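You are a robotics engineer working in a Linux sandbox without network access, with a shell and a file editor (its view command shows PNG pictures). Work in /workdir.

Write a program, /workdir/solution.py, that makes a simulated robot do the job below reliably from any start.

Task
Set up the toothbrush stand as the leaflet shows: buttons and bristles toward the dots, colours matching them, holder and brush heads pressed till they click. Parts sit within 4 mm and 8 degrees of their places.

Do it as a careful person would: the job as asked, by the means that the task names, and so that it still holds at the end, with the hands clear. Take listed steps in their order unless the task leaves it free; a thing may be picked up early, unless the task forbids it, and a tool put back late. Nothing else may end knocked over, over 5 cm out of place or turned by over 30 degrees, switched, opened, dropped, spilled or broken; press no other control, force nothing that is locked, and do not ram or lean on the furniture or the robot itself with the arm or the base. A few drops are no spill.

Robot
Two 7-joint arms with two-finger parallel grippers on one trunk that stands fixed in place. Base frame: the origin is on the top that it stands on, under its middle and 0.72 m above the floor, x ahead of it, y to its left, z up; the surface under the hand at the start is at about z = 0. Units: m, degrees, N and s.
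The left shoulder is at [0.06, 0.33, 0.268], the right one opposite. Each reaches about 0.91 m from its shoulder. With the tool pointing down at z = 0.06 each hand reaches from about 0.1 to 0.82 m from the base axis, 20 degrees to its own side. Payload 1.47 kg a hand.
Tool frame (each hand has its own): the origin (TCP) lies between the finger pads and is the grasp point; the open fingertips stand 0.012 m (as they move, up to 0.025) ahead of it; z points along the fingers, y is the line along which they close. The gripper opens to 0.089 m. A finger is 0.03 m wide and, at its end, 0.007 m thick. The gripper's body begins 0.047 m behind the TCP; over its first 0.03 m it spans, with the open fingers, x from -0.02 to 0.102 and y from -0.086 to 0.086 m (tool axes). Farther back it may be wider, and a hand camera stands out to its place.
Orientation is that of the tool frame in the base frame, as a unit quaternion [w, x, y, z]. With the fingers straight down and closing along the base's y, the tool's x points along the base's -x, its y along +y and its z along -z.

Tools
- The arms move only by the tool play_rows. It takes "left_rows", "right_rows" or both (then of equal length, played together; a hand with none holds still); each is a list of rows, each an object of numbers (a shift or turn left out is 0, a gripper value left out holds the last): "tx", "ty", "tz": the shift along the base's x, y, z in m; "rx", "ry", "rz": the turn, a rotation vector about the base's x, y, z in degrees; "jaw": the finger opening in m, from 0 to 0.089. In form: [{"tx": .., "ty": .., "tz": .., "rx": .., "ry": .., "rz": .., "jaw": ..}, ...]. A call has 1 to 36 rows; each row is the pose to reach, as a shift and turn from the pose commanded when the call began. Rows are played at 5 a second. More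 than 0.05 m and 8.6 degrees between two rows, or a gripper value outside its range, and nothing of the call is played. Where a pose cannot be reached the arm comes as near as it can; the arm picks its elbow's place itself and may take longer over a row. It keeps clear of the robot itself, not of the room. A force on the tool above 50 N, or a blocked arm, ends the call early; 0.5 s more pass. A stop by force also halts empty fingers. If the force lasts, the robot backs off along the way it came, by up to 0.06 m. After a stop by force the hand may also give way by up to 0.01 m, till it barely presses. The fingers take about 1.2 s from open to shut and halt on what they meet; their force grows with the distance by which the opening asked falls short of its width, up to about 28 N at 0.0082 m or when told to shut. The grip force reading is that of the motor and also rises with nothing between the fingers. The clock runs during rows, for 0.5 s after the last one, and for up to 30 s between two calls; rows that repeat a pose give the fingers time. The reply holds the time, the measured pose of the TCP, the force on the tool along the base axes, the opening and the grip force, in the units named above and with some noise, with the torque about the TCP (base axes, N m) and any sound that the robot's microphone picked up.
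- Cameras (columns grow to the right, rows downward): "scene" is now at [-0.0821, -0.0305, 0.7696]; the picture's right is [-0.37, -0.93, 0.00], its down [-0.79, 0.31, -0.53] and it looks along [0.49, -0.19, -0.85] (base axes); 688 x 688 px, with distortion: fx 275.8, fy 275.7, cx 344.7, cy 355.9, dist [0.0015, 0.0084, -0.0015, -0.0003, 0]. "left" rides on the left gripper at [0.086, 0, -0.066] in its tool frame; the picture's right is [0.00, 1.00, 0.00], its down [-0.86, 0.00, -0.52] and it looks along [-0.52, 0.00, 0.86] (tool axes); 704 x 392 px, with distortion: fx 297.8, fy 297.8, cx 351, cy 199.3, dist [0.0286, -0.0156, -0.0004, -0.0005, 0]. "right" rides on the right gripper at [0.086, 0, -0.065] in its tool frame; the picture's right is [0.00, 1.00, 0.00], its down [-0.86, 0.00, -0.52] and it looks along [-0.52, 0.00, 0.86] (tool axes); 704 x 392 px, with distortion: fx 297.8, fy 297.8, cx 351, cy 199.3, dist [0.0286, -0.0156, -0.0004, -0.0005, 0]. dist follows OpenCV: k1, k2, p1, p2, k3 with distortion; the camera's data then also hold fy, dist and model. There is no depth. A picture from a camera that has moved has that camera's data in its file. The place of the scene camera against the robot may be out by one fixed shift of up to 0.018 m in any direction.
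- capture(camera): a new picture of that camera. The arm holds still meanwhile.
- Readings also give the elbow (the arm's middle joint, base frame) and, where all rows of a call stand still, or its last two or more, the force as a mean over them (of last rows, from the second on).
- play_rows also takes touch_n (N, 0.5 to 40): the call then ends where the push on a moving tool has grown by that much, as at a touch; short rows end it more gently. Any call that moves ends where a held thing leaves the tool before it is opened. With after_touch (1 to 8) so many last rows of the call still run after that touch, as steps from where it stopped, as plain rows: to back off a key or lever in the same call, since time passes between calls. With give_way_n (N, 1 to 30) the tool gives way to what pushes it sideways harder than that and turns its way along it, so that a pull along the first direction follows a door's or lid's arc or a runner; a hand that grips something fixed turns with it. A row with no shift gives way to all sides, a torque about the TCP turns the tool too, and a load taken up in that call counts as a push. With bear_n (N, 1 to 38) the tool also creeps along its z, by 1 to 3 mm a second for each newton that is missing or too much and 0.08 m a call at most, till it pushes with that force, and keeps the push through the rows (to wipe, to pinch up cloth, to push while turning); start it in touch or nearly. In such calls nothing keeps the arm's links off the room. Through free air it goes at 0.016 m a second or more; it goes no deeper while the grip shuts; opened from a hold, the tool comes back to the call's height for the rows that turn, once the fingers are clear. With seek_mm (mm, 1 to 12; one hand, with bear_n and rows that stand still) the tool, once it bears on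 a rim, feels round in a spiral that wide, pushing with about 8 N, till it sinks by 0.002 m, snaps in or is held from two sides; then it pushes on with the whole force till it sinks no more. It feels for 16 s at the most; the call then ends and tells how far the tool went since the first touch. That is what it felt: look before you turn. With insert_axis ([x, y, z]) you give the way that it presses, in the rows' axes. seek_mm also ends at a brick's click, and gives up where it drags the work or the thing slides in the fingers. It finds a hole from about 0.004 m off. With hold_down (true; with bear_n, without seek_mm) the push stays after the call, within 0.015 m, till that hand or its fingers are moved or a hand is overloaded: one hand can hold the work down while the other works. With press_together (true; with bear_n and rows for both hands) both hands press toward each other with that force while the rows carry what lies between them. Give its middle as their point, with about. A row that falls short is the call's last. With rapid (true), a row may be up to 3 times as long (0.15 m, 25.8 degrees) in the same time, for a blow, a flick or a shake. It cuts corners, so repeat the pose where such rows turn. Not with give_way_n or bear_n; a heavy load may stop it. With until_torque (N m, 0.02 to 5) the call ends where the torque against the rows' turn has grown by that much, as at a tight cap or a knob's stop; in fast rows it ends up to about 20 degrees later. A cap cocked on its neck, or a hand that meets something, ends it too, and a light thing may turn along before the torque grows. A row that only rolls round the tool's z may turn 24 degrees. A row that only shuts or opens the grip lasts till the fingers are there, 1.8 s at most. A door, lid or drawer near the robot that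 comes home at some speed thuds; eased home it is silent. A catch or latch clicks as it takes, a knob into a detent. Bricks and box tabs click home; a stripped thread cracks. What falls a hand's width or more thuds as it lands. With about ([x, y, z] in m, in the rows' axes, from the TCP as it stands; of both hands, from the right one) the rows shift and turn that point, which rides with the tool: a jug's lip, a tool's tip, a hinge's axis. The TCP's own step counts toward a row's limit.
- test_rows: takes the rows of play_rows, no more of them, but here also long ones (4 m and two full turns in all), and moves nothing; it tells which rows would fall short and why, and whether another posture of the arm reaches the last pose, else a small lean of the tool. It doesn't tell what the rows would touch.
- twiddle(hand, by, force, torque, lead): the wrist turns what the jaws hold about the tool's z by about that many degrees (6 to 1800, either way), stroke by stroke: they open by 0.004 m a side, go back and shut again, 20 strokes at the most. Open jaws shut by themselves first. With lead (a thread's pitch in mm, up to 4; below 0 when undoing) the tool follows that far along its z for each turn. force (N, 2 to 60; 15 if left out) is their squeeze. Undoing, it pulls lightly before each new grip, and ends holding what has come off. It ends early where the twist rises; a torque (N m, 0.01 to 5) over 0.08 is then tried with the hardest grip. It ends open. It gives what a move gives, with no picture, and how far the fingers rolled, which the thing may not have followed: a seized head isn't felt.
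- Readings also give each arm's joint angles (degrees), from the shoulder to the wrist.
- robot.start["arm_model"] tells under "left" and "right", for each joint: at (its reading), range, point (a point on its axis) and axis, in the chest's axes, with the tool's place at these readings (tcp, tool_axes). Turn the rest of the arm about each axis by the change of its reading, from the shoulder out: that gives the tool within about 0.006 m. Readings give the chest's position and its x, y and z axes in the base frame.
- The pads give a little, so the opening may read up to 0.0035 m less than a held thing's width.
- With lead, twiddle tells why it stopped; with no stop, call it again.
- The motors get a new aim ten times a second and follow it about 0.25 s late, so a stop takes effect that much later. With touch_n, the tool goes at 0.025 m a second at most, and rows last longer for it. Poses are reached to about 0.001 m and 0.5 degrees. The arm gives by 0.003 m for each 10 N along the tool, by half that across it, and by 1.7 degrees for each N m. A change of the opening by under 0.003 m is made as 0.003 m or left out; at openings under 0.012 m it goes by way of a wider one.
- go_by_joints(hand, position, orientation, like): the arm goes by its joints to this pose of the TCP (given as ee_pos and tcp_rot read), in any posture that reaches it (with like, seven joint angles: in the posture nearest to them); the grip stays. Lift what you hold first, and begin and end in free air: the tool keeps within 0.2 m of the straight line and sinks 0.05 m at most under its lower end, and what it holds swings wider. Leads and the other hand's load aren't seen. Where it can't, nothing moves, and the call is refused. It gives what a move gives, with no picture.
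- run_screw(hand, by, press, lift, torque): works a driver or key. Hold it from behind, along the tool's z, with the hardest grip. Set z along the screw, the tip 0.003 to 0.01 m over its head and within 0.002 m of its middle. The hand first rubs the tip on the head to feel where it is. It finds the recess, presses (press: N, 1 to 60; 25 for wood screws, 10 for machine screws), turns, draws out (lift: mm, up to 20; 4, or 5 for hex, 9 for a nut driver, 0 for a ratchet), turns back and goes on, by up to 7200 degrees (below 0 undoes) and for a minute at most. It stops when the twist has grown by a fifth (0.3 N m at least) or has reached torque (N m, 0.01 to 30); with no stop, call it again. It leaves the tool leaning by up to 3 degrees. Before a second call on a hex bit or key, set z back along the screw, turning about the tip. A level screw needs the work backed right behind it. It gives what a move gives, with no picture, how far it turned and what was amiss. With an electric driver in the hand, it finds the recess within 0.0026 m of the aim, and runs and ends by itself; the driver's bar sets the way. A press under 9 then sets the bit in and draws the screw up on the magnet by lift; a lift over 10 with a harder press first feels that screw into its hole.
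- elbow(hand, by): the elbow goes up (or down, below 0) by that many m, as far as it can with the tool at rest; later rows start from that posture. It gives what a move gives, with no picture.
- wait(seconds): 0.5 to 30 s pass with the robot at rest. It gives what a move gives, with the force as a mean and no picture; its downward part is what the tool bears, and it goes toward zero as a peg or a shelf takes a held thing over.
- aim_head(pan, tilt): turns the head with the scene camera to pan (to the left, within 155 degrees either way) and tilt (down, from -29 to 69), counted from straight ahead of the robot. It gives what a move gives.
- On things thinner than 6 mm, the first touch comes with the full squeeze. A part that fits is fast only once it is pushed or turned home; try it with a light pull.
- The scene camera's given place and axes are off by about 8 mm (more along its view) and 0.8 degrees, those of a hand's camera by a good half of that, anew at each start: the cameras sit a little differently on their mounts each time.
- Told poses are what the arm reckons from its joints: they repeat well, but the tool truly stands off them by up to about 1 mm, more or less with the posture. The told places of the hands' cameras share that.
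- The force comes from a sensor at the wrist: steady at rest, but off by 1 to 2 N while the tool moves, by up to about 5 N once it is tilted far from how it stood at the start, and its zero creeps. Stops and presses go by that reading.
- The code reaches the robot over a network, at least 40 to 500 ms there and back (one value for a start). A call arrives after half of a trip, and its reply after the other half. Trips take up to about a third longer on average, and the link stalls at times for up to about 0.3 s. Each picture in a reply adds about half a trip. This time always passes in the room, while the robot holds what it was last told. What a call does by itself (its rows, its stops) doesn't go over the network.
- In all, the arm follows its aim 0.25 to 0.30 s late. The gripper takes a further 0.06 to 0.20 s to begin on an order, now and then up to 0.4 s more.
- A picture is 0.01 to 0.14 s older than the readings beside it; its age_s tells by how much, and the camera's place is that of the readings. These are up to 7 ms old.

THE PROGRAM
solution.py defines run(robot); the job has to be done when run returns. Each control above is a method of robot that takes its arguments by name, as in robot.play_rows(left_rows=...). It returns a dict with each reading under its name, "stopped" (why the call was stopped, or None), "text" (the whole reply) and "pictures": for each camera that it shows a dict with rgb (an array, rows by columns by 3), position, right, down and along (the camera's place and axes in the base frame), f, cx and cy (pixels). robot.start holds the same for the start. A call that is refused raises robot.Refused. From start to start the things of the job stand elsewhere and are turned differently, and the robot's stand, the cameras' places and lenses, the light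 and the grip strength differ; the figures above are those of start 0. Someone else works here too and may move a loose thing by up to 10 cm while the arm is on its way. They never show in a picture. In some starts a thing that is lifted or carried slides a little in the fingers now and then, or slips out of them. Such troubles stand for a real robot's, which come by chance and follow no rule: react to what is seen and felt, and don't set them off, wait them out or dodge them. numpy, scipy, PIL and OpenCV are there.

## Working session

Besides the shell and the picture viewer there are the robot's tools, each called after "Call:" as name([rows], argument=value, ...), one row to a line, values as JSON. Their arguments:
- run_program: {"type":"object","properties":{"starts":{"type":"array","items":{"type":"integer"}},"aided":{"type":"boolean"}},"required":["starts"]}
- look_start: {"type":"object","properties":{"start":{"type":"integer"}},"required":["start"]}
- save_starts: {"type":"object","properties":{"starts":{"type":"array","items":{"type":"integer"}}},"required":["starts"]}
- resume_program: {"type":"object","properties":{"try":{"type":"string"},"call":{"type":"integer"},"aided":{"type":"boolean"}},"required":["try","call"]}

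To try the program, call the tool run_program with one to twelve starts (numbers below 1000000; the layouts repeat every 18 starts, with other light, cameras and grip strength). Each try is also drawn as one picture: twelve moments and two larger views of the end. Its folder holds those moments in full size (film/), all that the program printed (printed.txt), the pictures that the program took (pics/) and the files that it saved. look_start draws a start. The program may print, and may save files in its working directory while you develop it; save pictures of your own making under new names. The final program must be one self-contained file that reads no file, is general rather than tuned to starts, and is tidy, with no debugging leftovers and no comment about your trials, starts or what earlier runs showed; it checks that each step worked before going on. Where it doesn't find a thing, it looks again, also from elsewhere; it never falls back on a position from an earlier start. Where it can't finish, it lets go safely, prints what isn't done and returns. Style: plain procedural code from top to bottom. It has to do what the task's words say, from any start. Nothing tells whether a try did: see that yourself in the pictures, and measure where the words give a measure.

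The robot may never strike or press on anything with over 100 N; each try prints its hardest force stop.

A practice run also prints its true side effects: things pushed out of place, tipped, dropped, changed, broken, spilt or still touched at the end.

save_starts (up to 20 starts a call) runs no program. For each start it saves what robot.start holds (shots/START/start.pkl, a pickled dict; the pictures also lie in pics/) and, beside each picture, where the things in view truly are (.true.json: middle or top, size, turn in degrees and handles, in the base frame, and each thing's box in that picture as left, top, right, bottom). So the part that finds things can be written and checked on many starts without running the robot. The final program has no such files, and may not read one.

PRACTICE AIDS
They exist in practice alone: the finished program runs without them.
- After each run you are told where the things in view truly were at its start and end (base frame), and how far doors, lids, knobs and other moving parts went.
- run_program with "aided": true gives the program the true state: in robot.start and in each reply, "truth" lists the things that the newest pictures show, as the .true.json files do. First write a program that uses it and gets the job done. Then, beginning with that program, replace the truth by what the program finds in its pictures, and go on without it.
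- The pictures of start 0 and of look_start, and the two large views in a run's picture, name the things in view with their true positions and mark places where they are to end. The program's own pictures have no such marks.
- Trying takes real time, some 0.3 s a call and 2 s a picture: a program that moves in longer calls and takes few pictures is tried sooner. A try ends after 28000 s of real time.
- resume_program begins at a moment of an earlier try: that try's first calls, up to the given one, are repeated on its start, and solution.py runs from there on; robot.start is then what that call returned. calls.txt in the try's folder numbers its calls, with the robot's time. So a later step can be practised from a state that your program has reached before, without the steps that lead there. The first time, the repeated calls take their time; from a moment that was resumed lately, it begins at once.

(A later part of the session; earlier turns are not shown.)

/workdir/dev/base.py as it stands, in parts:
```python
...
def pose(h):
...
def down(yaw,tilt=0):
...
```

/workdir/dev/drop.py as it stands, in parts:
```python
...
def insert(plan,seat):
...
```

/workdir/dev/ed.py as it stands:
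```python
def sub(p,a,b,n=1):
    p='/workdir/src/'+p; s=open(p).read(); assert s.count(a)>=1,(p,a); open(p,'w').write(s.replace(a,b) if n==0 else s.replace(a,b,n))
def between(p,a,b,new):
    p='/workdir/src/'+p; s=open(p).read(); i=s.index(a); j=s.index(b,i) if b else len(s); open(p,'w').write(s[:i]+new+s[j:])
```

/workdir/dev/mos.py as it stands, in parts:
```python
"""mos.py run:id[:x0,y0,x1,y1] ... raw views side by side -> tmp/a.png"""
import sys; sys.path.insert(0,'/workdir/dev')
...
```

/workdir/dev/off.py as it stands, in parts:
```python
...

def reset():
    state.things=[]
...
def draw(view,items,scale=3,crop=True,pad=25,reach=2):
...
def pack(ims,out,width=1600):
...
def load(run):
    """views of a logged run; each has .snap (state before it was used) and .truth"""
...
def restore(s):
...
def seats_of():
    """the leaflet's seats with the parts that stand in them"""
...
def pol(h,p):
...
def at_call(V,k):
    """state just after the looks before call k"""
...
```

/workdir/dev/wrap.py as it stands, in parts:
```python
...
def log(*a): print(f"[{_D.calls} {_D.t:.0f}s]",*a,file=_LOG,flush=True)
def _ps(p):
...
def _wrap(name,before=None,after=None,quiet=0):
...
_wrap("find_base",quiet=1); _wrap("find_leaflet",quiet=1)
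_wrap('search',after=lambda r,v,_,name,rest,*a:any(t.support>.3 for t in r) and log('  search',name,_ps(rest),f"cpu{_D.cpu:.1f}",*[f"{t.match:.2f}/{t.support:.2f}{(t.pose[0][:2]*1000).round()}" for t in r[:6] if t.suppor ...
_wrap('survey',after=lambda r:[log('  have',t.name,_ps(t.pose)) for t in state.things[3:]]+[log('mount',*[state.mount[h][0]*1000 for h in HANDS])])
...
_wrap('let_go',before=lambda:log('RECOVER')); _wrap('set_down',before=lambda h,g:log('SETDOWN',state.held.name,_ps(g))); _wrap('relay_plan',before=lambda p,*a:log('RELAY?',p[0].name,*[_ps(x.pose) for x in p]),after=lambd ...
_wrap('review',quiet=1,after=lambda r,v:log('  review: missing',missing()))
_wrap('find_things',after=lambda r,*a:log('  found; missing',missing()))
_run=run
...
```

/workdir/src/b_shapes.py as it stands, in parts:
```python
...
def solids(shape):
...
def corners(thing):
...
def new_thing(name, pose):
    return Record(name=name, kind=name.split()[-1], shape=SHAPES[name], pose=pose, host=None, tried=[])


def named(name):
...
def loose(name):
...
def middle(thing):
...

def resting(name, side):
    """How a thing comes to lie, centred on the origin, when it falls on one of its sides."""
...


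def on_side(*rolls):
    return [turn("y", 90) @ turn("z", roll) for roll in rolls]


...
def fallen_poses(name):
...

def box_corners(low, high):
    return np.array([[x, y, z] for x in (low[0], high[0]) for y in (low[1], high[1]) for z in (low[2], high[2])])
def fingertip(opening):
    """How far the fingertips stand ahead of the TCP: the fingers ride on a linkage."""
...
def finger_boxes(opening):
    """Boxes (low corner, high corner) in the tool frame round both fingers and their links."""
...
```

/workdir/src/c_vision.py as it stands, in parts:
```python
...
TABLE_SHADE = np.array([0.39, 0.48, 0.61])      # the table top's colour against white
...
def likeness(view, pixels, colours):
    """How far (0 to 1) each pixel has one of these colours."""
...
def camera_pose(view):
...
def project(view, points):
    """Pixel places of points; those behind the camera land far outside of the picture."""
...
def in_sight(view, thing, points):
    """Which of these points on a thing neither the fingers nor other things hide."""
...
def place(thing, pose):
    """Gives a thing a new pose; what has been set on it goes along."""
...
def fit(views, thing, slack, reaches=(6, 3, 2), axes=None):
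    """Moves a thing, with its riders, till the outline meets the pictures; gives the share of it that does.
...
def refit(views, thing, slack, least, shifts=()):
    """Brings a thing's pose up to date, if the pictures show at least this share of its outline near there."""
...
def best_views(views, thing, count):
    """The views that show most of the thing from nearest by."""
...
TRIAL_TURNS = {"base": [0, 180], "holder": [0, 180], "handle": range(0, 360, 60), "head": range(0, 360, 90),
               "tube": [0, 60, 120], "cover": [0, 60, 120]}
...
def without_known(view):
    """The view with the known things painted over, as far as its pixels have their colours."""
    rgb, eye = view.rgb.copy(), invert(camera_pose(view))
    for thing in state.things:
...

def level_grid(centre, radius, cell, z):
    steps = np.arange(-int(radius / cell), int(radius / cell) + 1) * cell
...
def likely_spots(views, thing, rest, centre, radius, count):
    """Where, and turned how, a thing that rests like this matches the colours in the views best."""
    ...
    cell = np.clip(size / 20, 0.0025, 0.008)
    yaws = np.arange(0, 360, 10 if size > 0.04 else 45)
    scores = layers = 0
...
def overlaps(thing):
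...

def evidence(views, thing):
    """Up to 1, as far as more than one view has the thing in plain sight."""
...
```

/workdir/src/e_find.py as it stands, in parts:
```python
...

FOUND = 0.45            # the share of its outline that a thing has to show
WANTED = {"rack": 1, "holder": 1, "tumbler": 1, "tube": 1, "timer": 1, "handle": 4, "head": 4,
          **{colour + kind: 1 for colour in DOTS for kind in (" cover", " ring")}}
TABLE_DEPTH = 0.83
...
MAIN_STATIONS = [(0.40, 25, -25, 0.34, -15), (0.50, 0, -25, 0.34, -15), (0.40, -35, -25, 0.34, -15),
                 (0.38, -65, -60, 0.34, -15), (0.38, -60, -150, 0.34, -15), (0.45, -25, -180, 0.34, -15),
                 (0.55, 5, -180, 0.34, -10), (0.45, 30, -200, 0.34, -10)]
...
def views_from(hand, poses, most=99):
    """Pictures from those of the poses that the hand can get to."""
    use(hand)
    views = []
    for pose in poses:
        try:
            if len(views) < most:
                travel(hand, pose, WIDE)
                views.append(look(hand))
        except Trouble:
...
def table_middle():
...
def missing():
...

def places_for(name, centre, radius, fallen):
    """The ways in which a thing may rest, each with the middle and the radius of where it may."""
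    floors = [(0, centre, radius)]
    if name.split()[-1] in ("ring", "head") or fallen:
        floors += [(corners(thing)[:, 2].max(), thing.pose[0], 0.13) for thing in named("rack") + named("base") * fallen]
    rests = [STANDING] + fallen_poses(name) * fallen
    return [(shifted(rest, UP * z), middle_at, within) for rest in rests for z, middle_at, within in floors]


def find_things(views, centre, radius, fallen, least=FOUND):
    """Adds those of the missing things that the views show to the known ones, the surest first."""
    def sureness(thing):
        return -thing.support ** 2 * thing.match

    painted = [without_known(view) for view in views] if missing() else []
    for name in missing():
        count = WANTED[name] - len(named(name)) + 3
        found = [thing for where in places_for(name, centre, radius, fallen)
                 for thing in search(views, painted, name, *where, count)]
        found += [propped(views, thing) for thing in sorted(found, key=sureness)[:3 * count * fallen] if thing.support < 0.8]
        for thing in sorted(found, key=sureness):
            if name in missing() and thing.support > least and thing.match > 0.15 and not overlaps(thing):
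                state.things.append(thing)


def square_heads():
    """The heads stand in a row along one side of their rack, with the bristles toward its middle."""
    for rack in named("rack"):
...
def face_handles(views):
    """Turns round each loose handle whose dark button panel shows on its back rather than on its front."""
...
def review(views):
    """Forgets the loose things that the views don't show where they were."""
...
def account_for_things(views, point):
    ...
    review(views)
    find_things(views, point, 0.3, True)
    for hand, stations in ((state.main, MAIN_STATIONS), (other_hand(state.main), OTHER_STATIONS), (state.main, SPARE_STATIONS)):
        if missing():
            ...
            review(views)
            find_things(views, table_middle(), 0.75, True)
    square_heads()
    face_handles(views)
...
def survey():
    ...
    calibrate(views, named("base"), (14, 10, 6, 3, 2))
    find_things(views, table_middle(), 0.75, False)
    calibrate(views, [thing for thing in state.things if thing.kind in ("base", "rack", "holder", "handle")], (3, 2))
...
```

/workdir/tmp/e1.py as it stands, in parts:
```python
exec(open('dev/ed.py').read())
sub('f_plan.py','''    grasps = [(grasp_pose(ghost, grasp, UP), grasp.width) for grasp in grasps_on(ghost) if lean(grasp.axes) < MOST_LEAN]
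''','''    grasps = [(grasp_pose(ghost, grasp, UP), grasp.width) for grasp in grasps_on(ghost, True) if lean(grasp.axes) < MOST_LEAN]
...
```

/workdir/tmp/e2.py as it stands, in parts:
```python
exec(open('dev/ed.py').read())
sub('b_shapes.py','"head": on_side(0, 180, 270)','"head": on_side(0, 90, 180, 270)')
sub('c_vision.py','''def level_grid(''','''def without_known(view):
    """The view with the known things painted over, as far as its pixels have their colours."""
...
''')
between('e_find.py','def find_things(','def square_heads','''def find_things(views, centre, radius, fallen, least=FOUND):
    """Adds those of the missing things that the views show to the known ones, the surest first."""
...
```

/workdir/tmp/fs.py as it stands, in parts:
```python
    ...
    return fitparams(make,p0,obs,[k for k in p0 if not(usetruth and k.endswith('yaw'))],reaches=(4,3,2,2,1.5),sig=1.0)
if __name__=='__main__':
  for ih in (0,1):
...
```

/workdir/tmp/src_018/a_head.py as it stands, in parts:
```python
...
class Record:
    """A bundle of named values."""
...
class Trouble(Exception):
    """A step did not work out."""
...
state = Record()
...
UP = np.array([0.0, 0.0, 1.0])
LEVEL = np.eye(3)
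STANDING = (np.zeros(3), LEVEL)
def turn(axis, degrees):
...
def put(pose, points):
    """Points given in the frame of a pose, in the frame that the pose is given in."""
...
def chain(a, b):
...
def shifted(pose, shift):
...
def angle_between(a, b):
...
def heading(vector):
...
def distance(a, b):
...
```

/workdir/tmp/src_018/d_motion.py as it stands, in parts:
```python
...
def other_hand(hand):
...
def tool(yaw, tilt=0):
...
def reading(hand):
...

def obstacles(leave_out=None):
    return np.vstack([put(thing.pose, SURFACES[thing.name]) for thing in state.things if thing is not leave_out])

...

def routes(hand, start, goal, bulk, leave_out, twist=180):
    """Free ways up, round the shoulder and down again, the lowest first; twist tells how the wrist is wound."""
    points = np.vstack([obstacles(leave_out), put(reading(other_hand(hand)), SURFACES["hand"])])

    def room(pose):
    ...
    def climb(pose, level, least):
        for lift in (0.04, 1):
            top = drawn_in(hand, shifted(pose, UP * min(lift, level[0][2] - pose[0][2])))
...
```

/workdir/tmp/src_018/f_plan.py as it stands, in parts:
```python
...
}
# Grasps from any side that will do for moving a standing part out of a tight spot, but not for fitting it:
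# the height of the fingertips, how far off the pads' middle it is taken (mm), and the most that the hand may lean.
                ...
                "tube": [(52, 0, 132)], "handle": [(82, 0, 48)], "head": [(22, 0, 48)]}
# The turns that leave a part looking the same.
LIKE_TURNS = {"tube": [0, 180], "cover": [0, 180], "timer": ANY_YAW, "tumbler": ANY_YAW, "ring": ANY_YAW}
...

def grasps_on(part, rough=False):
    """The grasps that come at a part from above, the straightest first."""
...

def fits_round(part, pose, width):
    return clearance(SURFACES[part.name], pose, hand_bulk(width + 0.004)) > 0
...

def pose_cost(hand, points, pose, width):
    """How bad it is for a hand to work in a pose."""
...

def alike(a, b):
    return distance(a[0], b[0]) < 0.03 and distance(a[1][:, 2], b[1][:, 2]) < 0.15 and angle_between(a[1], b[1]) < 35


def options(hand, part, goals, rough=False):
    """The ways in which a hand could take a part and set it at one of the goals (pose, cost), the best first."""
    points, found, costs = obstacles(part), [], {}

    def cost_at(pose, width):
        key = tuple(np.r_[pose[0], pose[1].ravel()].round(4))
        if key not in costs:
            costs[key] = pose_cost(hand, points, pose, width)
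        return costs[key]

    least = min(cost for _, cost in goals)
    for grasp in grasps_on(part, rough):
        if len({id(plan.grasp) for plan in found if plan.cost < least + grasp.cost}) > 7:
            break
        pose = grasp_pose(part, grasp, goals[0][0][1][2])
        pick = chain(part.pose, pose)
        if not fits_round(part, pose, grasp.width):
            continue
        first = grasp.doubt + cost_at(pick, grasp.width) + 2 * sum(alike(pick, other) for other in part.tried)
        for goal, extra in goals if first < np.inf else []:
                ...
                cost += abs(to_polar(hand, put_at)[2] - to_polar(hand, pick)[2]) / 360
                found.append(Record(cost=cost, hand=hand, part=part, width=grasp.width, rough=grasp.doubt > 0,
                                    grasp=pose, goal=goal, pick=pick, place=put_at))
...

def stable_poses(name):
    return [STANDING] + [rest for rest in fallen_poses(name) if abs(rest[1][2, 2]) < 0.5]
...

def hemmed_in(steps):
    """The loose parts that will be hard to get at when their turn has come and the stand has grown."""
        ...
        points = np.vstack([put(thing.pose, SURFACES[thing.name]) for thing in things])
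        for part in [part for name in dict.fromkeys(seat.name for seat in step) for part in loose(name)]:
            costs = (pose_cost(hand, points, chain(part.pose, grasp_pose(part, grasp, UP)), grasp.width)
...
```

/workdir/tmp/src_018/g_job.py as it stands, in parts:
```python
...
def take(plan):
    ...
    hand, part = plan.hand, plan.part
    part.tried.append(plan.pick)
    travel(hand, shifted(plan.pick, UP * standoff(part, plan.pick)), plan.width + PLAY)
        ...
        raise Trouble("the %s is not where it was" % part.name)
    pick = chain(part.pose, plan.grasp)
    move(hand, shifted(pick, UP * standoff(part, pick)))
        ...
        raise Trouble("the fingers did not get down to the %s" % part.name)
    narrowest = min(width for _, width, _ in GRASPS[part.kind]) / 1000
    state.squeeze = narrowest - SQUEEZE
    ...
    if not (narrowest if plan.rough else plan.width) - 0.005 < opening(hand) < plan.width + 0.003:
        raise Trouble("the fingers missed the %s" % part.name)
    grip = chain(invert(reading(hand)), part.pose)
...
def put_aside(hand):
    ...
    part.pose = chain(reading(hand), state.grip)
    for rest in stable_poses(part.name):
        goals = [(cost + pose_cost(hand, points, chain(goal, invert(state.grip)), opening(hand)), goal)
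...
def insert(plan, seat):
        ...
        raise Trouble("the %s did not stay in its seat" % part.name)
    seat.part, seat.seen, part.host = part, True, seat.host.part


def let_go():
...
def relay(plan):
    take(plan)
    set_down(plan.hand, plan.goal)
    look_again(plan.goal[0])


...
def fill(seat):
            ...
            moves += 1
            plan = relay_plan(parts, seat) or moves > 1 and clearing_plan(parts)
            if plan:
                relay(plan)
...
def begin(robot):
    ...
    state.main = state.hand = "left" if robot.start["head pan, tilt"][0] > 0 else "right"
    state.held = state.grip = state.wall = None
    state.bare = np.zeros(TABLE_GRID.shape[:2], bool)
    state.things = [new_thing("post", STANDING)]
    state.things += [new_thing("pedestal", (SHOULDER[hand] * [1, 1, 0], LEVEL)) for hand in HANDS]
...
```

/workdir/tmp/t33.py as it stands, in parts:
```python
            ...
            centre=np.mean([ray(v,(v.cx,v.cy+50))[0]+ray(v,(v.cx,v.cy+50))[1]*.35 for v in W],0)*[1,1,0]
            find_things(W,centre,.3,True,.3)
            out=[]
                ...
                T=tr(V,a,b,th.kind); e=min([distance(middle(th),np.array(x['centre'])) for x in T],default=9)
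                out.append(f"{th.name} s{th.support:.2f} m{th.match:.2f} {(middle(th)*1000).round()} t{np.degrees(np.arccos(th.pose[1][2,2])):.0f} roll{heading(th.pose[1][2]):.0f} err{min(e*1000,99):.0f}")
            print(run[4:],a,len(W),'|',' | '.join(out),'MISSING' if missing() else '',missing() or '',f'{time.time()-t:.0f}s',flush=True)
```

```bash
cd /workdir; cat > tmp/e3.py <<'EOF'
exec(open('dev/ed.py').read())
sub('c_vision.py','10 if size > 0.04 else 45','10 if size > 0.03 else 45')
between('c_vision.py','def evidence(','','''def judged(views, thing, match, handicap=0.0):
    """The thing with its support: less unless two views show it, more where its holes and marks are seen too."""
    shape = [piece if piece.facing is not None else Record(**dict(piece.__dict__, colours="")) for piece in thing.shape]
    outline, marks = (fit(views, Record(shape=pieces, pose=thing.pose), (0,) * 6, (2,)) for pieces in (thing.shape, shape))
    points = put(thing.pose, corners(thing)[::3])
    shown = min(sum(in_sight(view, thing, points).mean() for view in views) / 1.4, 1)
    thing.support, thing.match = outline * (1 + 0.1 * marks) * shown * (points[:, 2].min() > -0.003) - handicap, match
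    return thing


def search(views, painted, name, rest, centre, radius, count):
    """Things of this name that the views may show resting like this near a place."""
    turns = TRIAL_TURNS.get(name.split()[-1], [0]) if abs(rest[1][2, 2]) > 0.9 else [0, 180]
    for spot, match in likely_spots(painted, new_thing(name, rest), rest, centre, radius, count):
        for yaw in turns if match > 0.1 else []:
            thing = new_thing(name, chain((spot[0], turn("z", yaw) @ spot[1]), rest))
            near = best_views(views, thing, 5)
            if near and not overlaps(thing):
                fit(near[:3], thing, (10, 10, 0, 0, 0, 30), (8, 5, 3), LEVEL)
                fit(near, thing, (5, 5, 0, 0, 0, 20), (3, 2), LEVEL)
                yield judged(near, thing, match)


def propped(views, flat):
    """The same thing, with leave to lean on others."""
    thing, near = new_thing(flat.name, flat.pose), best_views(views, flat, 5)
    for reaches in ((12, 9, 7, 5), (5, 4, 3), (3, 2, 2)):
        fit(near, thing, (10, 10, 10, 15, 15, 15), reaches)
    return judged(near, thing, flat.match, 0.12)
''')
sub('e_find.py','''[:3 * count * fallen] if thing.support < 0.8]''','''[:5 * count * fallen] if thing.support < 0.8]''')
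EOF
python tmp/e3.py; python - <<'EOF'
s=open('/workdir/dev/wrap.py').read()
a=s.index("_wrap('search'"); b=s.index('\n',a)
s=s[:a]+"""_search=search
def search(*a):
    _D.quiet+=1; r=list(_search(*a)); _D.quiet-=1; return r
_wrap('propped',quiet=1)"""+s[b:]
s=s.replace("""_wrap('find_things',after=lambda r,*a:log('  found; missing',missing()))""","""_wrap('find_things',before=lambda *a:setattr(_D,'n',len(state.things)),after=lambda r,*a:(len(state.things)>_D.n or missing()) and log('  FOUND',*[f"{t.name} s{t.support:.2f} m{t.match:.2f} {_ps(t.pose)} up{t.pose[1][2,2]:.2f};" for t in state.things[_D.n:][:4]],'missing',missing(),f'cpu{_D.cpu:.0f}'))""")
s=s.replace("""_wrap('review',quiet=1,after=lambda r,v:log('  review: missing',missing()))""","""_wrap('review',quiet=1,after=lambda r,v:log('  review: missing',missing()))""")
open('/workdir/dev/wrap.py','w').write(s)
EOF
sed -i 's/np.arccos(th.pose\[1\]\[2,2\])/np.arccos(np.clip(th.pose[1][2,2],-1,1))/' tmp/t33.py
(python tmp/t33.py 018_start{1,4,6,7,9,11} > tmp/o1.txt 2>&1 &) ; python tmp/t33.py 018_start{12,13,15,16,17} 017_start3 > tmp/o2.txt 2>&1; sleep 40; cat tmp/o1.txt tmp/o2.txt | sed 's/  */ /g' | cut -c1-200
```

```text
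start1 337 3 | handle s0.97 m0.74 [194. 38. 12.] t90 roll-90 err1 9s
start4 158 3 | timer s0.91 m0.64 [169. 266. 11.] t90 roll180 err2 3s
start4 209 3 | tube s0.74 m0.62 [162. 106. 11.] t96 roll101 err2 3s
start4 353 3 | tube s0.78 m0.35 [428. 619. 56.] t0 roll136 err2 5s
start6 217 3 | tumbler s1.02 m0.62 [ 251. -101. 27.] t87 roll180 err1 2s
start6 459 3 | blue ring s0.99 m0.56 [553. 429. 12.] t0 roll-59 err0 1s
start6 674 3 | head s0.78 m0.47 [261. 343. 34.] t0 roll80 err99 10s
start7 592 3 | head s0.66 m0.41 [614. 419. 42.] t0 roll141 err99 10s
start7 715 3 | red cover s0.97 m0.81 [245. 407. 13.] t0 roll122 err0 3s
start7 748 3 | red cover s1.00 m0.83 [104. 420. 8.] t90 roll180 err0 3s
start7 784 3 | yellow cover s0.92 m0.79 [520. 207. 8.] t90 roll-180 err1 3s
start9 110 3 | holder s0.97 m0.60 [269. 291. 32.] t15 roll24 err99 6s
start11 499 3 | MISSING ['head'] 11s
start11 578 3 | head s0.80 m0.79 [486. 371. 12.] t80 roll73 err99 MISSING ['head'] 17s
start12 293 3 | tumbler s1.00 m0.48 [ 523. -392. 37.] t0 roll-32 err1 | handle s0.98 m0.72 [ 398. -367. 12.] t90 roll90 err1 | yellow ring s0.87 m0.80 [ 342. -294. 4.] t0 roll-154 err0 9s
start12 403 3 | handle s1.02 m0.66 [ 465. -409. 12.] t90 roll-90 err0 | handle s0.91 m0.63 [ 395. -361. 12.] t90 roll90 err1 9s
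start13 402 3 | handle s1.04 m0.50 [ 479. -472. 70.] t0 roll-61 err0 3s
start13 711 3 | head s0.78 m0.67 [307. -50. 8.] t86 roll90 err99 12s
start15 375 3 | blue ring s1.07 m0.64 [209. -77. 12.] t0 roll22 err1 1s
start15 430 3 | red ring s0.98 m0.86 [106. -86. 4.] t0 roll-62 err1 1s
start15 820 3 | yellow cover s0.91 m0.81 [ 73. -132. 13.] t0 roll-44 err0 3s
start16 357 3 | handle s0.96 m0.54 [301. 79. 70.] t0 roll-166 err0 7s
start16 479 3 | yellow ring s0.93 m0.72 [479. 346. 4.] t0 roll-71 err1 2s
start16 643 3 | head s0.80 m0.48 [453. 571. 34.] t0 roll154 err99 16s
start17 111 3 | holder s1.03 m0.58 [235. 326. 18.] t0 roll-178 err99 10s
start17 254 3 | tumbler s0.83 m0.63 [438. 119. 27.] t87 roll180 err1 6s
start3 468 4 | blue ring s0.97 m0.89 [ 504. -231. 4.] t0 roll-140 err0 2s
```

```bash
cd /workdir; cat > tmp/t34.py <<'EOF'
import sys,time,re; sys.path.insert(0,'dev')
from off import *
V=load('018_start11'); print(open('runs/018_start11/log.txt').read().count('FORCED'))
W=[v for v in V if 578<v.id<=595]; restore(W[-1].snap); review(W)
P=[without_known(v) for v in W]
F=[t for wh in places_for('head',np.array([.4,.4,0]),.3,True) for t in search(W,P,'head',*wh,5)]
F.sort(key=lambda t:-t.support**2*t.match)
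G=[t for t in F if distance(middle(t)[:2],np.array([.486,.371]))>.04]
for t in G[:8]:
    p=propped(W,t); print(F.index(t),f'{t.match:.2f} {t.support:.2f}',(middle(t)*1000).round(),'->',f'{p.support:.2f}',(middle(p)*1000).round(),p.pose[1][2].round(2),overlaps(p))
best=max([propped(W,t) for t in G[:20]],key=lambda t:t.support); state.things.append(best); print(best.support,middle(best))
pack([draw(v,[best],5,True,20) for v in W]+[np.ascontiguousarray(v.rgb[::-1,::-1,::-1][:,100:600]) for v in P],'tmp/a.png',1520)
EOF
python tmp/t34.py
```

```text
2
29 0.55 0.32 [529. 369.  15.] -> -0.12 [529. 369.   6.] [-0.38 -0.8   0.47] False
42 0.35 0.24 [530. 386.  15.] -> -0.12 [530. 370.   7.] [-0.38 -0.82  0.42] False
43 0.33 0.25 [387. 434.  33.] -> 0.29 [390. 438.  26.] [-0.07 -0.69 -0.72] False
44 0.48 0.19 [410. 475.   7.] -> 0.08 [410. 474.  11.] [ 0.13 -0.97 -0.22] False
45 0.36 0.20 [529. 383.  16.] -> 0.20 [532. 374.  24.] [ 0.01  0.95 -0.32] False
47 0.32 0.20 [529. 387.  15.] -> 0.24 [532. 376.  22.] [ 0.08  0.97 -0.25] False
49 0.26 0.22 [381. 448.  33.] -> 0.22 [390. 440.  39.] [-0.1  -0.9  -0.43] False
50 0.46 0.16 [416. 465.   7.] -> -0.12 [405. 467.  -7.] [ 0.55 -0.2   0.81] False
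0.2862018692493439 [0.3901 0.4377 0.026 ]
```

View /workdir/tmp/a.png

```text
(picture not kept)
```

```bash
cd /workdir; cat > tmp/e4.py <<'EOF'
exec(open('dev/ed.py').read())
between('b_shapes.py','def resting(','def on_side','''def resting(name, side, leans=np.arange(-12, 12.1, 0.5)):
    """How a thing comes to lie, centred on the origin, when it falls on one of its sides."""
    points = corners(new_thing(name, STANDING))
    centre = (points.min(0) + points.max(0)) / 2
    axes = min([turn("y", lean) @ side for lean in leans], key=lambda axes: -((points - centre) @ axes[2]).min())
    return -axes @ centre - UP * ((points - centre) @ axes[2]).min(), axes


''')
sub('b_shapes.py','''def box_corners(''','''def leaning_poses(name):
    return [resting(name, rest[1], [lean]) for rest in fallen_poses(name) if abs(rest[1][2, 2]) < 0.5 for lean in (-50, -25, 30)]


def box_corners(''')
between('e_find.py','def places_for(','def square_heads','''def places_for(name, centre, radius, fallen):
    """The ways in which a thing may rest, each with the middle and the radius of where it may."""
    floors = [(0, centre, radius)]
    if name.split()[-1] in ("ring", "head") or fallen:
        floors += [(corners(thing)[:, 2].max(), thing.pose[0], 0.13) for thing in named("rack") + named("base") * fallen]
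    rests = [STANDING] + fallen_poses(name) * fallen
    return [(shifted(rest, UP * z), middle_at, within) for rest in rests for z, middle_at, within in floors]


def find_things(views, centre, radius, fallen, least):
    """Adds those of the missing things that the views show to the known ones, the surest first."""
    def sureness(thing):
        return -thing.support ** 2 * thing.match

    painted = [without_known(view) for view in views if missing()]
    for name in missing():
        count = WANTED[name] - len(named(name)) + 3
        leaning = [(rest, centre, radius) for rest in leaning_poses(name)]
        for places in [places_for(name, centre, radius, fallen)] + [leaning] * fallen:
            found = [thing for where in places if name in missing() for thing in search(views, painted, name, *where, count)]
            found += [propped(views, thing) for thing in sorted(found, key=sureness)[:5 * count * fallen] if thing.support < 0.8]
            for thing in sorted(found, key=sureness):
                if name in missing() and thing.support > least and thing.match > 0.15 and not overlaps(thing):
                    state.things.append(thing)


''')
sub('e_find.py','''    find_things(views, point, 0.3, True)
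''','''    find_things(views, point, 0.3, True, SURE)
''')
sub('e_find.py','''            find_things(views, table_middle(), 0.75, True)
''','''            find_things(views, table_middle(), 0.75, True, SURE if stations is MAIN_STATIONS else FOUND)
''')
sub('e_find.py','''find_things(views, table_middle(), 0.75, False)''','''find_things(views, table_middle(), 0.75, False, FOUND)''')
sub('e_find.py','''FOUND = 0.45            # the share of its outline that a thing has to show
''','''FOUND = 0.45            # the share of its outline that a thing has to show
SURE = 0.58             # the share at which there is no need to look any further for it
''')
EOF
python tmp/e4.py; sed -i 's/find_things(W,centre,.3,True,.3)/find_things(W,centre,.3,True,SURE)/' tmp/t33.py; python tmp/t33.py 018_start11 | cut -c1-200
```

```text
start11 499 3 | head s0.60 m0.36 [389. 441.  32.] t31 roll104 err99   21s
start11 578 3 | head s0.80 m0.79 [486. 371.  12.] t80 roll73 err99 MISSING ['head'] 26s
```

```bash
cd /workdir; cat > tmp/e5.py <<'EOF'
exec(open('dev/ed.py').read())
between('e_find.py','    painted = [without_known(view) for view in views if missing()]','def square_heads','''    for name in missing():
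        leaning = [(rest, centre, radius) for rest in leaning_poses(name)]
        for places in [places_for(name, centre, radius, fallen)] + [leaning] * fallen:
            if name not in missing():
                break
            painted, count = [without_known(view) for view in views], WANTED[name] - len(named(name)) + 3
            found = [thing for where in places for thing in search(views, painted, name, *where, count)]
            found += [propped(views, thing) for thing in sorted(found, key=sureness)[:5 * count * fallen] if thing.support < 0.8]
            for thing in sorted(found, key=sureness):
                if name in missing() and thing.support > least and thing.match > 0.15 and not overlaps(thing):
                    state.things.append(thing)


''')
EOF
python tmp/e5.py; python tmp/t33.py 018_start11 | cut -c1-200; cat > tmp/t35.py <<'EOF'
"""offline: the survey's search on recorded views"""
import sys,time; sys.path.insert(0,'dev')
from off import *
for run in sys.argv[1:]:
    V=load(run); L=open(f'runs/{run}/log.txt').read().split('\n'); b=next(int(x[1:].split()[0]) for x in L if 'have' in x)
    W=[v for v in V if v.id<=b]; restore(V[len(W)].snap); old=[t for t in state.things if t.name in WANTED]
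    state.things=[t for t in state.things if t.name not in WANTED]; t=time.time(); [without_known(v) for v in W]; t1=time.time()-t
    find_things(W,table_middle(),.75,False,FOUND); square_heads(); face_handles(W)
    err=[(round(min([distance(middle(o),middle(n))*1000 for n in named(o.name)],default=99)),o.name) for o in old]
    yaw=max(min(angle_between(o.pose[1],n.pose[1]) for n in named('handle') if distance(o.pose[0],n.pose[0])<.02) for o in old if o.name=='handle')
    print(run,len(W),f'paint {t1:.1f}s all {time.time()-t:.0f}s',missing(),[e for e in err if e[0]>1],f'handle yaw {yaw:.0f}',min((round(n.support,2),n.name) for n in state.things if n.name in WANTED),flush=True)
EOF
(python tmp/t35.py 018_start{1,2,4,6,7,9} > tmp/o1.txt 2>&1 &) ; timeout 540 python tmp/t35.py 018_start{11,12,13,15,16,17} > tmp/o2.txt 2>&1; cat tmp/o1.txt tmp/o2.txt | cut -c1-200
```

```text
start11 499 3 | head s0.60 m0.36 [389. 441.  32.] t31 roll104 err99   22s
start11 578 3 | head s0.80 m0.79 [486. 371.  12.] t80 roll73 err99 MISSING ['head'] 28s
018_start1 15 paint 0.2s all 38s [] [] handle yaw 3 (np.float64(0.64), 'head')
018_start2 15 paint 0.3s all 40s [] [] handle yaw 4 (np.float64(0.65), 'tube')
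018_start4 15 paint 0.2s all 44s [] [] handle yaw 9 (np.float64(0.65), 'tube')
018_start6 15 paint 0.2s all 46s [] [] handle yaw 1 (np.float64(0.72), 'head')
018_start7 15 paint 0.3s all 46s [] [] handle yaw 11 (np.float64(0.52), 'head')
018_start11 15 paint 0.2s all 40s [] [] handle yaw 1 (np.float64(0.62), 'tube')
018_start12 15 paint 0.2s all 39s [] [] handle yaw 0 (np.float64(0.67), 'head')
018_start13 15 paint 0.3s all 39s [] [] handle yaw 1 (np.float64(0.67), 'head')
018_start15 15 paint 0.2s all 43s [] [] handle yaw 1 (np.float64(0.69), 'head')
018_start16 15 paint 0.2s all 45s [] [] handle yaw 4 (np.float64(0.66), 'head')
018_start17 15 paint 0.2s all 44s [] [] handle yaw 1 (np.float64(0.68), 'tube')
```

```bash
cd /workdir; cat tmp/o1.txt | tail -1 | cut -c1-150; cat > tmp/t34.py <<'EOF'
import sys,time,re; sys.path.insert(0,'dev')
from off import *
V=load('018_start11')
W=[v for v in V if 578<v.id<=595]; restore(W[-1].snap); review(W); c=np.array([.4,.4,0])
find_things(W,c,.3,True,.7)
P=[without_known(v) for v in W]
F=[t for r in leaning_poses('head') for t in search(W,P,'head',r,c,.3,4)]
F.sort(key=lambda t:-t.support**2*t.match)
for t in F[:10]:
    p=propped(W,t); print(f'{t.match:.2f} {t.support:.2f}',(middle(t)*1000).round(),t.pose[1][2].round(2),'->',f'{p.support:.2f}',(middle(p)*1000).round(),p.pose[1][2].round(2),overlaps(p))
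EOF
python tmp/t34.py
```

```text
018_start9 15 paint 0.3s all 46s [] [] handle yaw 1 (np.float64(0.7), 'tube')
0.48 0.36 [390. 435.  23.] [-0.   -0.84 -0.54] -> 0.27 [390. 438.  26.] [-0.08 -0.69 -0.72] False
0.49 0.36 [389. 433.  22.] [-0.    0.9  -0.44] -> 0.29 [389. 436.  26.] [ 0.1   0.76 -0.64] False
0.44 0.35 [389. 437.  22.] [ 0.85 -0.   -0.53] -> 0.27 [388. 437.  27.] [ 0.5   0.6  -0.62] False
0.44 0.35 [392. 435.  22.] [-0.85 -0.   -0.53] -> 0.24 [392. 438.  27.] [-0.7  -0.13 -0.7 ] False
0.45 0.25 [379. 453.  23.] [-0.   -0.84 -0.54] -> 0.22 [384. 448.  29.] [-0.34 -0.51 -0.79] False
0.45 0.26 [377. 445.  22.] [-0.    0.9  -0.44] -> 0.25 [383. 447.  29.] [-0.16  0.66 -0.73] False
0.47 0.25 [132. 374.  31.] [ 0.   -0.68  0.73] -> 0.12 [133. 372.  30.] [ 0.16 -0.67  0.73] False
0.47 0.23 [138. 347.  31.] [0.   0.59 0.81] -> 0.15 [140. 346.  32.] [0.1  0.68 0.72] False
0.44 0.22 [400. 451.  22.] [-0.85  0.   -0.53] -> 0.27 [392. 443.  30.] [-0.36  0.42 -0.84] False
0.43 0.20 [402. 450.  22.] [ 0.85  0.   -0.53] -> -0.12 [398. 456.  13.] [ 0.6  -0.4  -0.69] False
```

```bash
cd /workdir; cat > tmp/e6.py <<'EOF'
exec(open('dev/ed.py').read())
between('c_vision.py','    rgb, eye = view.rgb.copy()','def level_grid','''    rgb, (eye, axes) = view.rgb.copy(), camera_pose(view)
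    for thing, piece in [(thing, piece) for thing in state.things for piece in solids(thing.shape)]:
        points = put(thing.pose, np.linspace(piece.points, np.roll(piece.points, 28, 0), 8).reshape(-1, 3))
        places = np.round(project(view, points[(points - eye) @ axes[:, 2] > 0.02])).astype(np.int32)
        if len(places):
            covered = cv2.fillConvexPoly(np.zeros_like(view.free), cv2.convexHull(places), 1)
            covered = cv2.dilate(covered, np.ones((3, 3), np.uint8)) > 0
            covered[covered] = likeness(view, view.rgb[covered], piece.colours.replace("any", "") or "white") > 0.3
            rgb[covered] = TABLE_SHADE * state.white[view.hand]
    return Record(**dict(view.__dict__, rgb=rgb))


''')
EOF
python tmp/e6.py; python tmp/t34.py | head -5; python tmp/t33.py 018_start11 | cut -c1-200
```

```text
0.48 0.36 [390. 435.  23.] [-0.   -0.84 -0.54] -> 0.27 [390. 438.  26.] [-0.08 -0.69 -0.72] False
0.49 0.36 [389. 433.  22.] [-0.    0.9  -0.44] -> 0.29 [389. 436.  26.] [ 0.1   0.76 -0.64] False
0.44 0.35 [389. 437.  22.] [ 0.85 -0.   -0.53] -> 0.27 [388. 437.  27.] [ 0.5   0.6  -0.62] False
0.44 0.35 [392. 435.  22.] [-0.85 -0.   -0.53] -> 0.24 [392. 438.  27.] [-0.7  -0.13 -0.7 ] False
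0.45 0.25 [379. 453.  23.] [-0.   -0.84 -0.54] -> 0.22 [384. 448.  29.] [-0.34 -0.51 -0.79] False
start11 499 3 | head s0.60 m0.36 [389. 441.  32.] t31 roll104 err99   22s
start11 578 3 | head s0.80 m0.79 [486. 371.  12.] t80 roll73 err99 | head s0.67 m0.31 [389. 442.  32.] t31 roll126 err99   28s
```

```bash
cd /workdir; cat > tmp/e7.py <<'EOF'
exec(open('dev/ed.py').read())
sub('b_shapes.py',', host=None, tried=[])',', host=None)')
between('f_plan.py','# Grasps from any side','# The turns that leave','''# Rough grasps, from any side, will do for moving a part but not for fitting it. For standing parts:
# the height of the fingertips, how far off the pads' middle it is taken (mm), and the most that the hand may lean.
STANDING_GRASPS = {"cover": [(13, 0, 48), (13, 9, 36), (13, -9, 36)], "ring": [(1.2, 9, 0), (1.2, -9, 0)],
                   "tube": [(52, 0, 48)], "handle": [(82, 0, 48)], "head": [(22, 0, 48)]}
# For fallen parts: the places along them at which they may be taken across; short ones may be taken end to end.
FALLEN_GRASPS = {"cover": [9], "tube": [52, 30, 8], "timer": [33, 8], "tumbler": [34, 14], "handle": [82, 50, 20],
                 "head": [22, 6]}
SHORT = ("holder", "timer", "tumbler", "ring", "cover")
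''')
between('f_plan.py','def grasps_on(','def fits_round','''def new_grasp(axes, height, width, aside=0, doubt=0, sink=8):
    return Record(axes=axes, height=height / 1000, width=width / 1000, aside=aside / 1000, doubt=doubt, sink=sink / 1000)


def rough_grasps(part):
    points, length = SURFACES[part.name] * 1000, corners(part)[:, 2].max() * 1000
    across = STANDING_GRASPS.get(part.kind, [])
    if not upright(part.pose):
        across = [(height, 0, 180) for height in FALLEN_GRASPS.get(part.kind, [])]
    for yaw in ANY_YAW:
        for height, aside, most in across:
            width = 2 * abs(points[abs(points[:, 2] - height - 4) < 20] @ tool(yaw)[:, 1]).max()
            doubt = 1 + abs(aside) / 9 + abs(np.sin(np.radians(2 * yaw)))
            yield from (new_grasp(tool(yaw, tilt), height, width, aside, doubt) for tilt in TILTS if abs(tilt) <= most)
        for roll in (90, -90) if part.kind in SHORT else ():
            yield new_grasp(turn("z", yaw) @ turn("x", roll), length / 2 - 4, length, 0, 2, 0)


def grasps_on(part, rough=False):
    """The grasps that come at a part from above, the straightest first."""
    found = [new_grasp(tool(yaw, tilt), height, width)
             for yaws, width, height in GRASPS[part.kind] for yaw in yaws for tilt in TILTS]
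    found = [grasp for grasp in found + list(rough_grasps(part)) * rough if lean(part.pose[1] @ grasp.axes) < MOST_LEAN]
    for grasp in found:
        grasp.cost = grasp.doubt + lean(part.pose[1] @ grasp.axes) / 10
    return sorted(found, key=lambda grasp: grasp.cost)


def grasp_pose(part, grasp, later_up):
    """The tool's pose in the frame of a part that it holds; later_up is the part's way up when it is set down."""
    up, fingers = part.pose[1][2], finger_boxes(grasp.width)
    aside = grasp.aside or np.clip(-0.046 * (up @ grasp.axes[:, 0]), -0.011, 0.011)
    pad = np.array([aside, 0, fingertip(grasp.width) - 0.004])
    pose = UP * (grasp.height + 0.004) - grasp.axes @ pad - up * grasp.sink * (abs(up[2]) < 0.5), grasp.axes
    for way, most in ((up, 0.03), (later_up, 0.013 * (part.kind != "ring"))):
        tips = min((put(pose, box_corners(*box)) @ way).min() for box in fingers)
        pose = shifted(pose, way * np.clip((corners(part) @ way).min() + 0.001 - tips, 0, most))
    return pose


''')
between('f_plan.py','def pose_cost(','def options','''def alike(a, b):
    return distance(a[0], b[0]) < 0.03 and distance(a[1][:, 2], b[1][:, 2]) < 0.15 and angle_between(a[1], b[1]) < 35


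def pose_cost(hand, points, pose, width):
    """How bad it is for a hand to work in a pose."""
    slant = lean(pose[1])
    cost = strain(hand, pose) + strain(hand, shifted(pose, UP * 0.04)) / 10 + slant / 20 if slant < MOST_LEAN else np.inf
    if cost == np.inf:
        return cost
    return cost + crowding(points, pose, width) + 2 * sum(alike(pose, other) for other in state.failed)


def easy_to_take(part, points, rough):
    costs = (pose_cost(hand, points, chain(part.pose, grasp_pose(part, grasp, UP)), grasp.width) + 2 * (hand != state.main)
             for hand in hands_in_order() for grasp in grasps_on(part, rough))
    return any(cost < 3.5 for cost in costs)


''')
sub('f_plan.py',''' + 2 * sum(alike(pick, other) for other in part.tried)''','')
between('f_plan.py','def stable_poses(','def hemmed_in','''def stable_poses(part):
    """The ways to set a part down: standing, or else lying, with the side up that is up now."""
    x, y, z = part.pose[1][2]
    if abs(z) > 0.9:
        return [STANDING] + [rest for rest in fallen_poses(part.name) if abs(rest[1][2, 2]) < 0.5]
    return [STANDING, resting(part.name, *on_side(heading((-x, y))))]


def relay_plan(parts, seat=None):
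    """A way to set one of these parts on a free spot: standing, or else lying, as a step toward that."""
    for hand in hands_in_order():
        for lying in (False, True):
            plans = []
            for part in [part for part in parts if not (lying and upright(part.pose))]:
                for rest in stable_poses(part)[1:] if lying else [STANDING]:
                    goals = parking(part, rest, hand, seat)
                    plans += options(hand, part, goals, True) if goals else []
            plan = first_that_works(plans, 2 * LIFT)
            if plan:
                return plan
    return None


def neighbours(parts):
    """The loose parts near these, the nearest first."""
    def gap(thing):
        return min(distance(middle(thing)[:2], middle(part)[:2]) for part in parts)

    others = [thing for thing in state.things if thing.kind in GRASPS and thing.host is None and thing not in parts]
    return [thing for thing in sorted(others, key=gap) if gap(thing) < 0.13]


def blockers(parts):
    """If none of these parts is easy to take: the neighbours without which one would be."""
    def easy_without(*things):
        return any(easy_to_take(part, obstacles(part, *things), not upright(part.pose)) for part in parts)

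    return [] if easy_without() else [thing for thing in neighbours(parts) if easy_without(thing)]


def clearing_plan(things):
    return next((plan for plan in (relay_plan([thing]) for thing in things) if plan), None)


''')
between('f_plan.py','''        for part in [part for name in dict.fromkeys''','','''        parts = [part for name in dict.fromkeys(seat.name for seat in step) for part in loose(name)]
        found += [part for part in parts if not easy_to_take(part, points, False)]
    return found
''')
sub('d_motion.py','''def obstacles(leave_out=None):
    return np.vstack([put(thing.pose, SURFACES[thing.name]) for thing in state.things if thing is not leave_out])''','''def obstacles(*leave_out):
    return np.vstack([put(thing.pose, SURFACES[thing.name]) for thing in state.things if thing not in leave_out])''')
sub('d_motion.py','for lift in (0.04, 1):','for lift in (0.04, 1, 0):')
sub('d_motion.py','''def routes(hand, start, goal, bulk, leave_out, twist=180):''','''def routes(hand, start, goal, bulk, leave_out, twist=180):''')
sub('d_motion.py','''    points = np.vstack([obstacles(leave_out), put(reading(other_hand(hand)), SURFACES["hand"])])
''','''    idle = put(reading(other_hand(hand)), SURFACES["hand"])
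    points = np.vstack([obstacles(leave_out), idle[:len(idle) * (clearance(idle, start, bulk) > 0.015)]])
''')
sub('e_find.py','''    use(hand)
    views = []
    for pose in poses:
        try:
            if len(views) < most:
''','''    views = []
    for pose in poses:
        try:
            if len(views) < most:
                use(hand)
''')
between('g_job.py','    part.tried.append(plan.pick)','    pick = chain(part.pose, plan.grasp)','''    state.failed += [plan.pick, plan.place]
    travel(hand, shifted(plan.pick, UP * standoff(part, plan.pick)), plan.width + PLAY)
    view, yaw_slack = look(hand), 0 if upright(part.pose) and LIKE_TURNS.get(part.kind) is ANY_YAW else 10
    if not (refit([view], part, (4, 4, 0.2, 0, 0, yaw_slack), FOUND, ROUND_ABOUT)
            or abs(part.pose[1][2, 2]) < 0.999 and refit([view], part, (4, 4, 1.5, 4, 4, 10), FOUND, ROUND_ABOUT)):
        state.things.remove(part)
        raise Trouble("the %s is not where it was" % part.name)
''')
between('g_job.py','    narrowest = min(','        raise Trouble("the fingers missed','''    narrowest = min([width / 1000 for _, width, _ in GRASPS[part.kind]] + [plan.width - 0.003] * plan.rough)
    state.squeeze = max(narrowest - SQUEEZE, 0)
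    set_jaw(hand, state.squeeze)
    if not (narrowest if plan.rough else plan.width) - 0.005 < opening(hand) < plan.width + 0.003:
''')
sub('g_job.py','stable_poses(part.name)','stable_poses(part)')
sub('g_job.py','''    seat.part, seat.seen, part.host = part, True, seat.host.part
''','''    seat.part, seat.seen, part.host = part, True, seat.host.part
    del state.failed[-2:]
''')
sub('g_job.py','''    set_down(plan.hand, plan.goal)
    look_again''','''    set_down(plan.hand, plan.goal)
    del state.failed[-2:]
    look_again''')
sub('g_job.py','''            plan = relay_plan(parts, seat) or moves > 1 and clearing_plan(parts)
''','''            plan = clearing_plan(blockers(parts)) or relay_plan(parts, seat) or moves > 1 and clearing_plan(neighbours(parts))
''')
sub('g_job.py','''    state.held = state.grip = state.wall = None
''','''    state.held = state.grip = state.wall = None
    state.failed = []
''')
sub('f_plan.py','rough=grasp.doubt > 0,','rough=bool(grasp.doubt > 0),')
EOF
python tmp/e7.py; sed -i 's/^def reset():/state.failed=[]\ndef reset():/' dev/off.py
cat > tmp/t36.py <<'EOF'
"""offline: from recorded drop states, let the planner bring the loose parts of the step to their seats"""
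import sys,time; sys.path.insert(0,'dev')
from off import *
def solve(seat,label):
    t=time.time(); out=[]; ok=False; moves=0
    for k in range(6):
        parts=loose(seat.name); r=direct_plan(seat,7 if moves==0 else np.inf)
        if r: ok=True; out.append(f'direct {r.hand[0]} {r.cost:.0f}'); r.part.pose=seat_pose(seat); seat.part=r.part; r.part.host=seat.host.part; break
        moves+=1; r=clearing_plan(blockers(parts)) or relay_plan(parts,seat) or moves>1 and clearing_plan(neighbours(parts))
        if r: out.append(f"{r.hand[0]}{'' if r.part in parts else ' '+r.part.name} {r.cost:.0f} w{r.width*1000:.0f} {pol(r.hand,r.pick)[[0,1,3,4]]}>{pol(r.hand,r.place)[[0,1,3,4]]}{'S' if upright(r.goal) else 'L'}"); r.part.pose=r.goal
        elif moves>1: break
    print(label,'OK ' if ok else 'BAD',seat.name,' | '.join(out).replace('  ',' ').replace('[ ','['),f'{time.time()-t:.0f}s',flush=True)
if __name__=='__main__':
  for a in sys.argv[1:]:
    s,k,name=a.split(':'); name=name.replace('_',' '); V=load('018_start'+s); k=int(k); at_call(V,k)
    if name in('head','holder') and s!='2':
        W=[v for v in V if v.id<=k][-3:]; state.things=[t for t in state.things if t not in loose(name)]
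        find_things(W,W[0].tool[0]*[1,1,0],.45,True,SURE)
    for seat in seats_of():
        if seat.name==name and not seat.part and loose(name): solve(seat,a)
EOF
(python tmp/t36.py 2:96:holder 4:176:timer 7:764:red_cover 7:801:yellow_cover 9:128:holder > tmp/o1.txt 2>&1 &); timeout 500 python tmp/t36.py 12:464:handle 17:271:tumbler 11:595:head 13:729:head > tmp/o2.txt 2>&1; cat tmp/o1.txt tmp/o2.txt | cut -c1-250
```

```text
2:96:holder OK  holder l timer 1 w23 [26 -69 149  0]>[43 46 165  0]S | direct l 4 2s
4:176:timer OK  timer l 11 w23 [14 -18 28 -42]>[50 47 68 -42]L | l 5 w23 [50 42 106 30]>[52 44 114 -60]S | direct l 0 8s
7:764:red_cover OK  red cover l 9 w20 [10 65 196 30]>[40 30 203 30]L | l 6 w20 [38 28 44 30]>[47 34 33 -60]S | direct l 0 5s
7:801:yellow_cover OK  yellow cover l 9 w25 [47 -15 329 -15]>[42 40 112 -15]L | l 6 w20 [40 40 43 30]>[49 43 39 -60]S | direct l 0 5s
9:128:holder OK  holder l 6 w46 [21 -10 143 22]>[56 46 84 36]S | direct l 0 2s
12:464:handle OK  handle r 6 w29 [40 -17 246 30]>[44 -28 277 -60]S | direct r 1 3s
12:464:handle OK  handle r 3 w29 [38 -7 164  6]>[50 -8 180  6]L | r 5 w29 [44 -8 180 -30]>[52 -15 97 60]S | direct r 0 9s
17:271:tumbler OK  tumbler l 9 w75 [44 -29 161 -30]>[51 -67 254 -30]L | l 7 w53 [52 -68 323 27]>[49 -68 288 -60]S | direct l 0 7s
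11:595:head OK  head l 6 w14 [42  5 185 -4]>[44 35 299  1]L | l 6 w15 [44 35 93 -56]>[48 39 198 30]S | direct l 2 6s
13:729:head BAD head  19s
```

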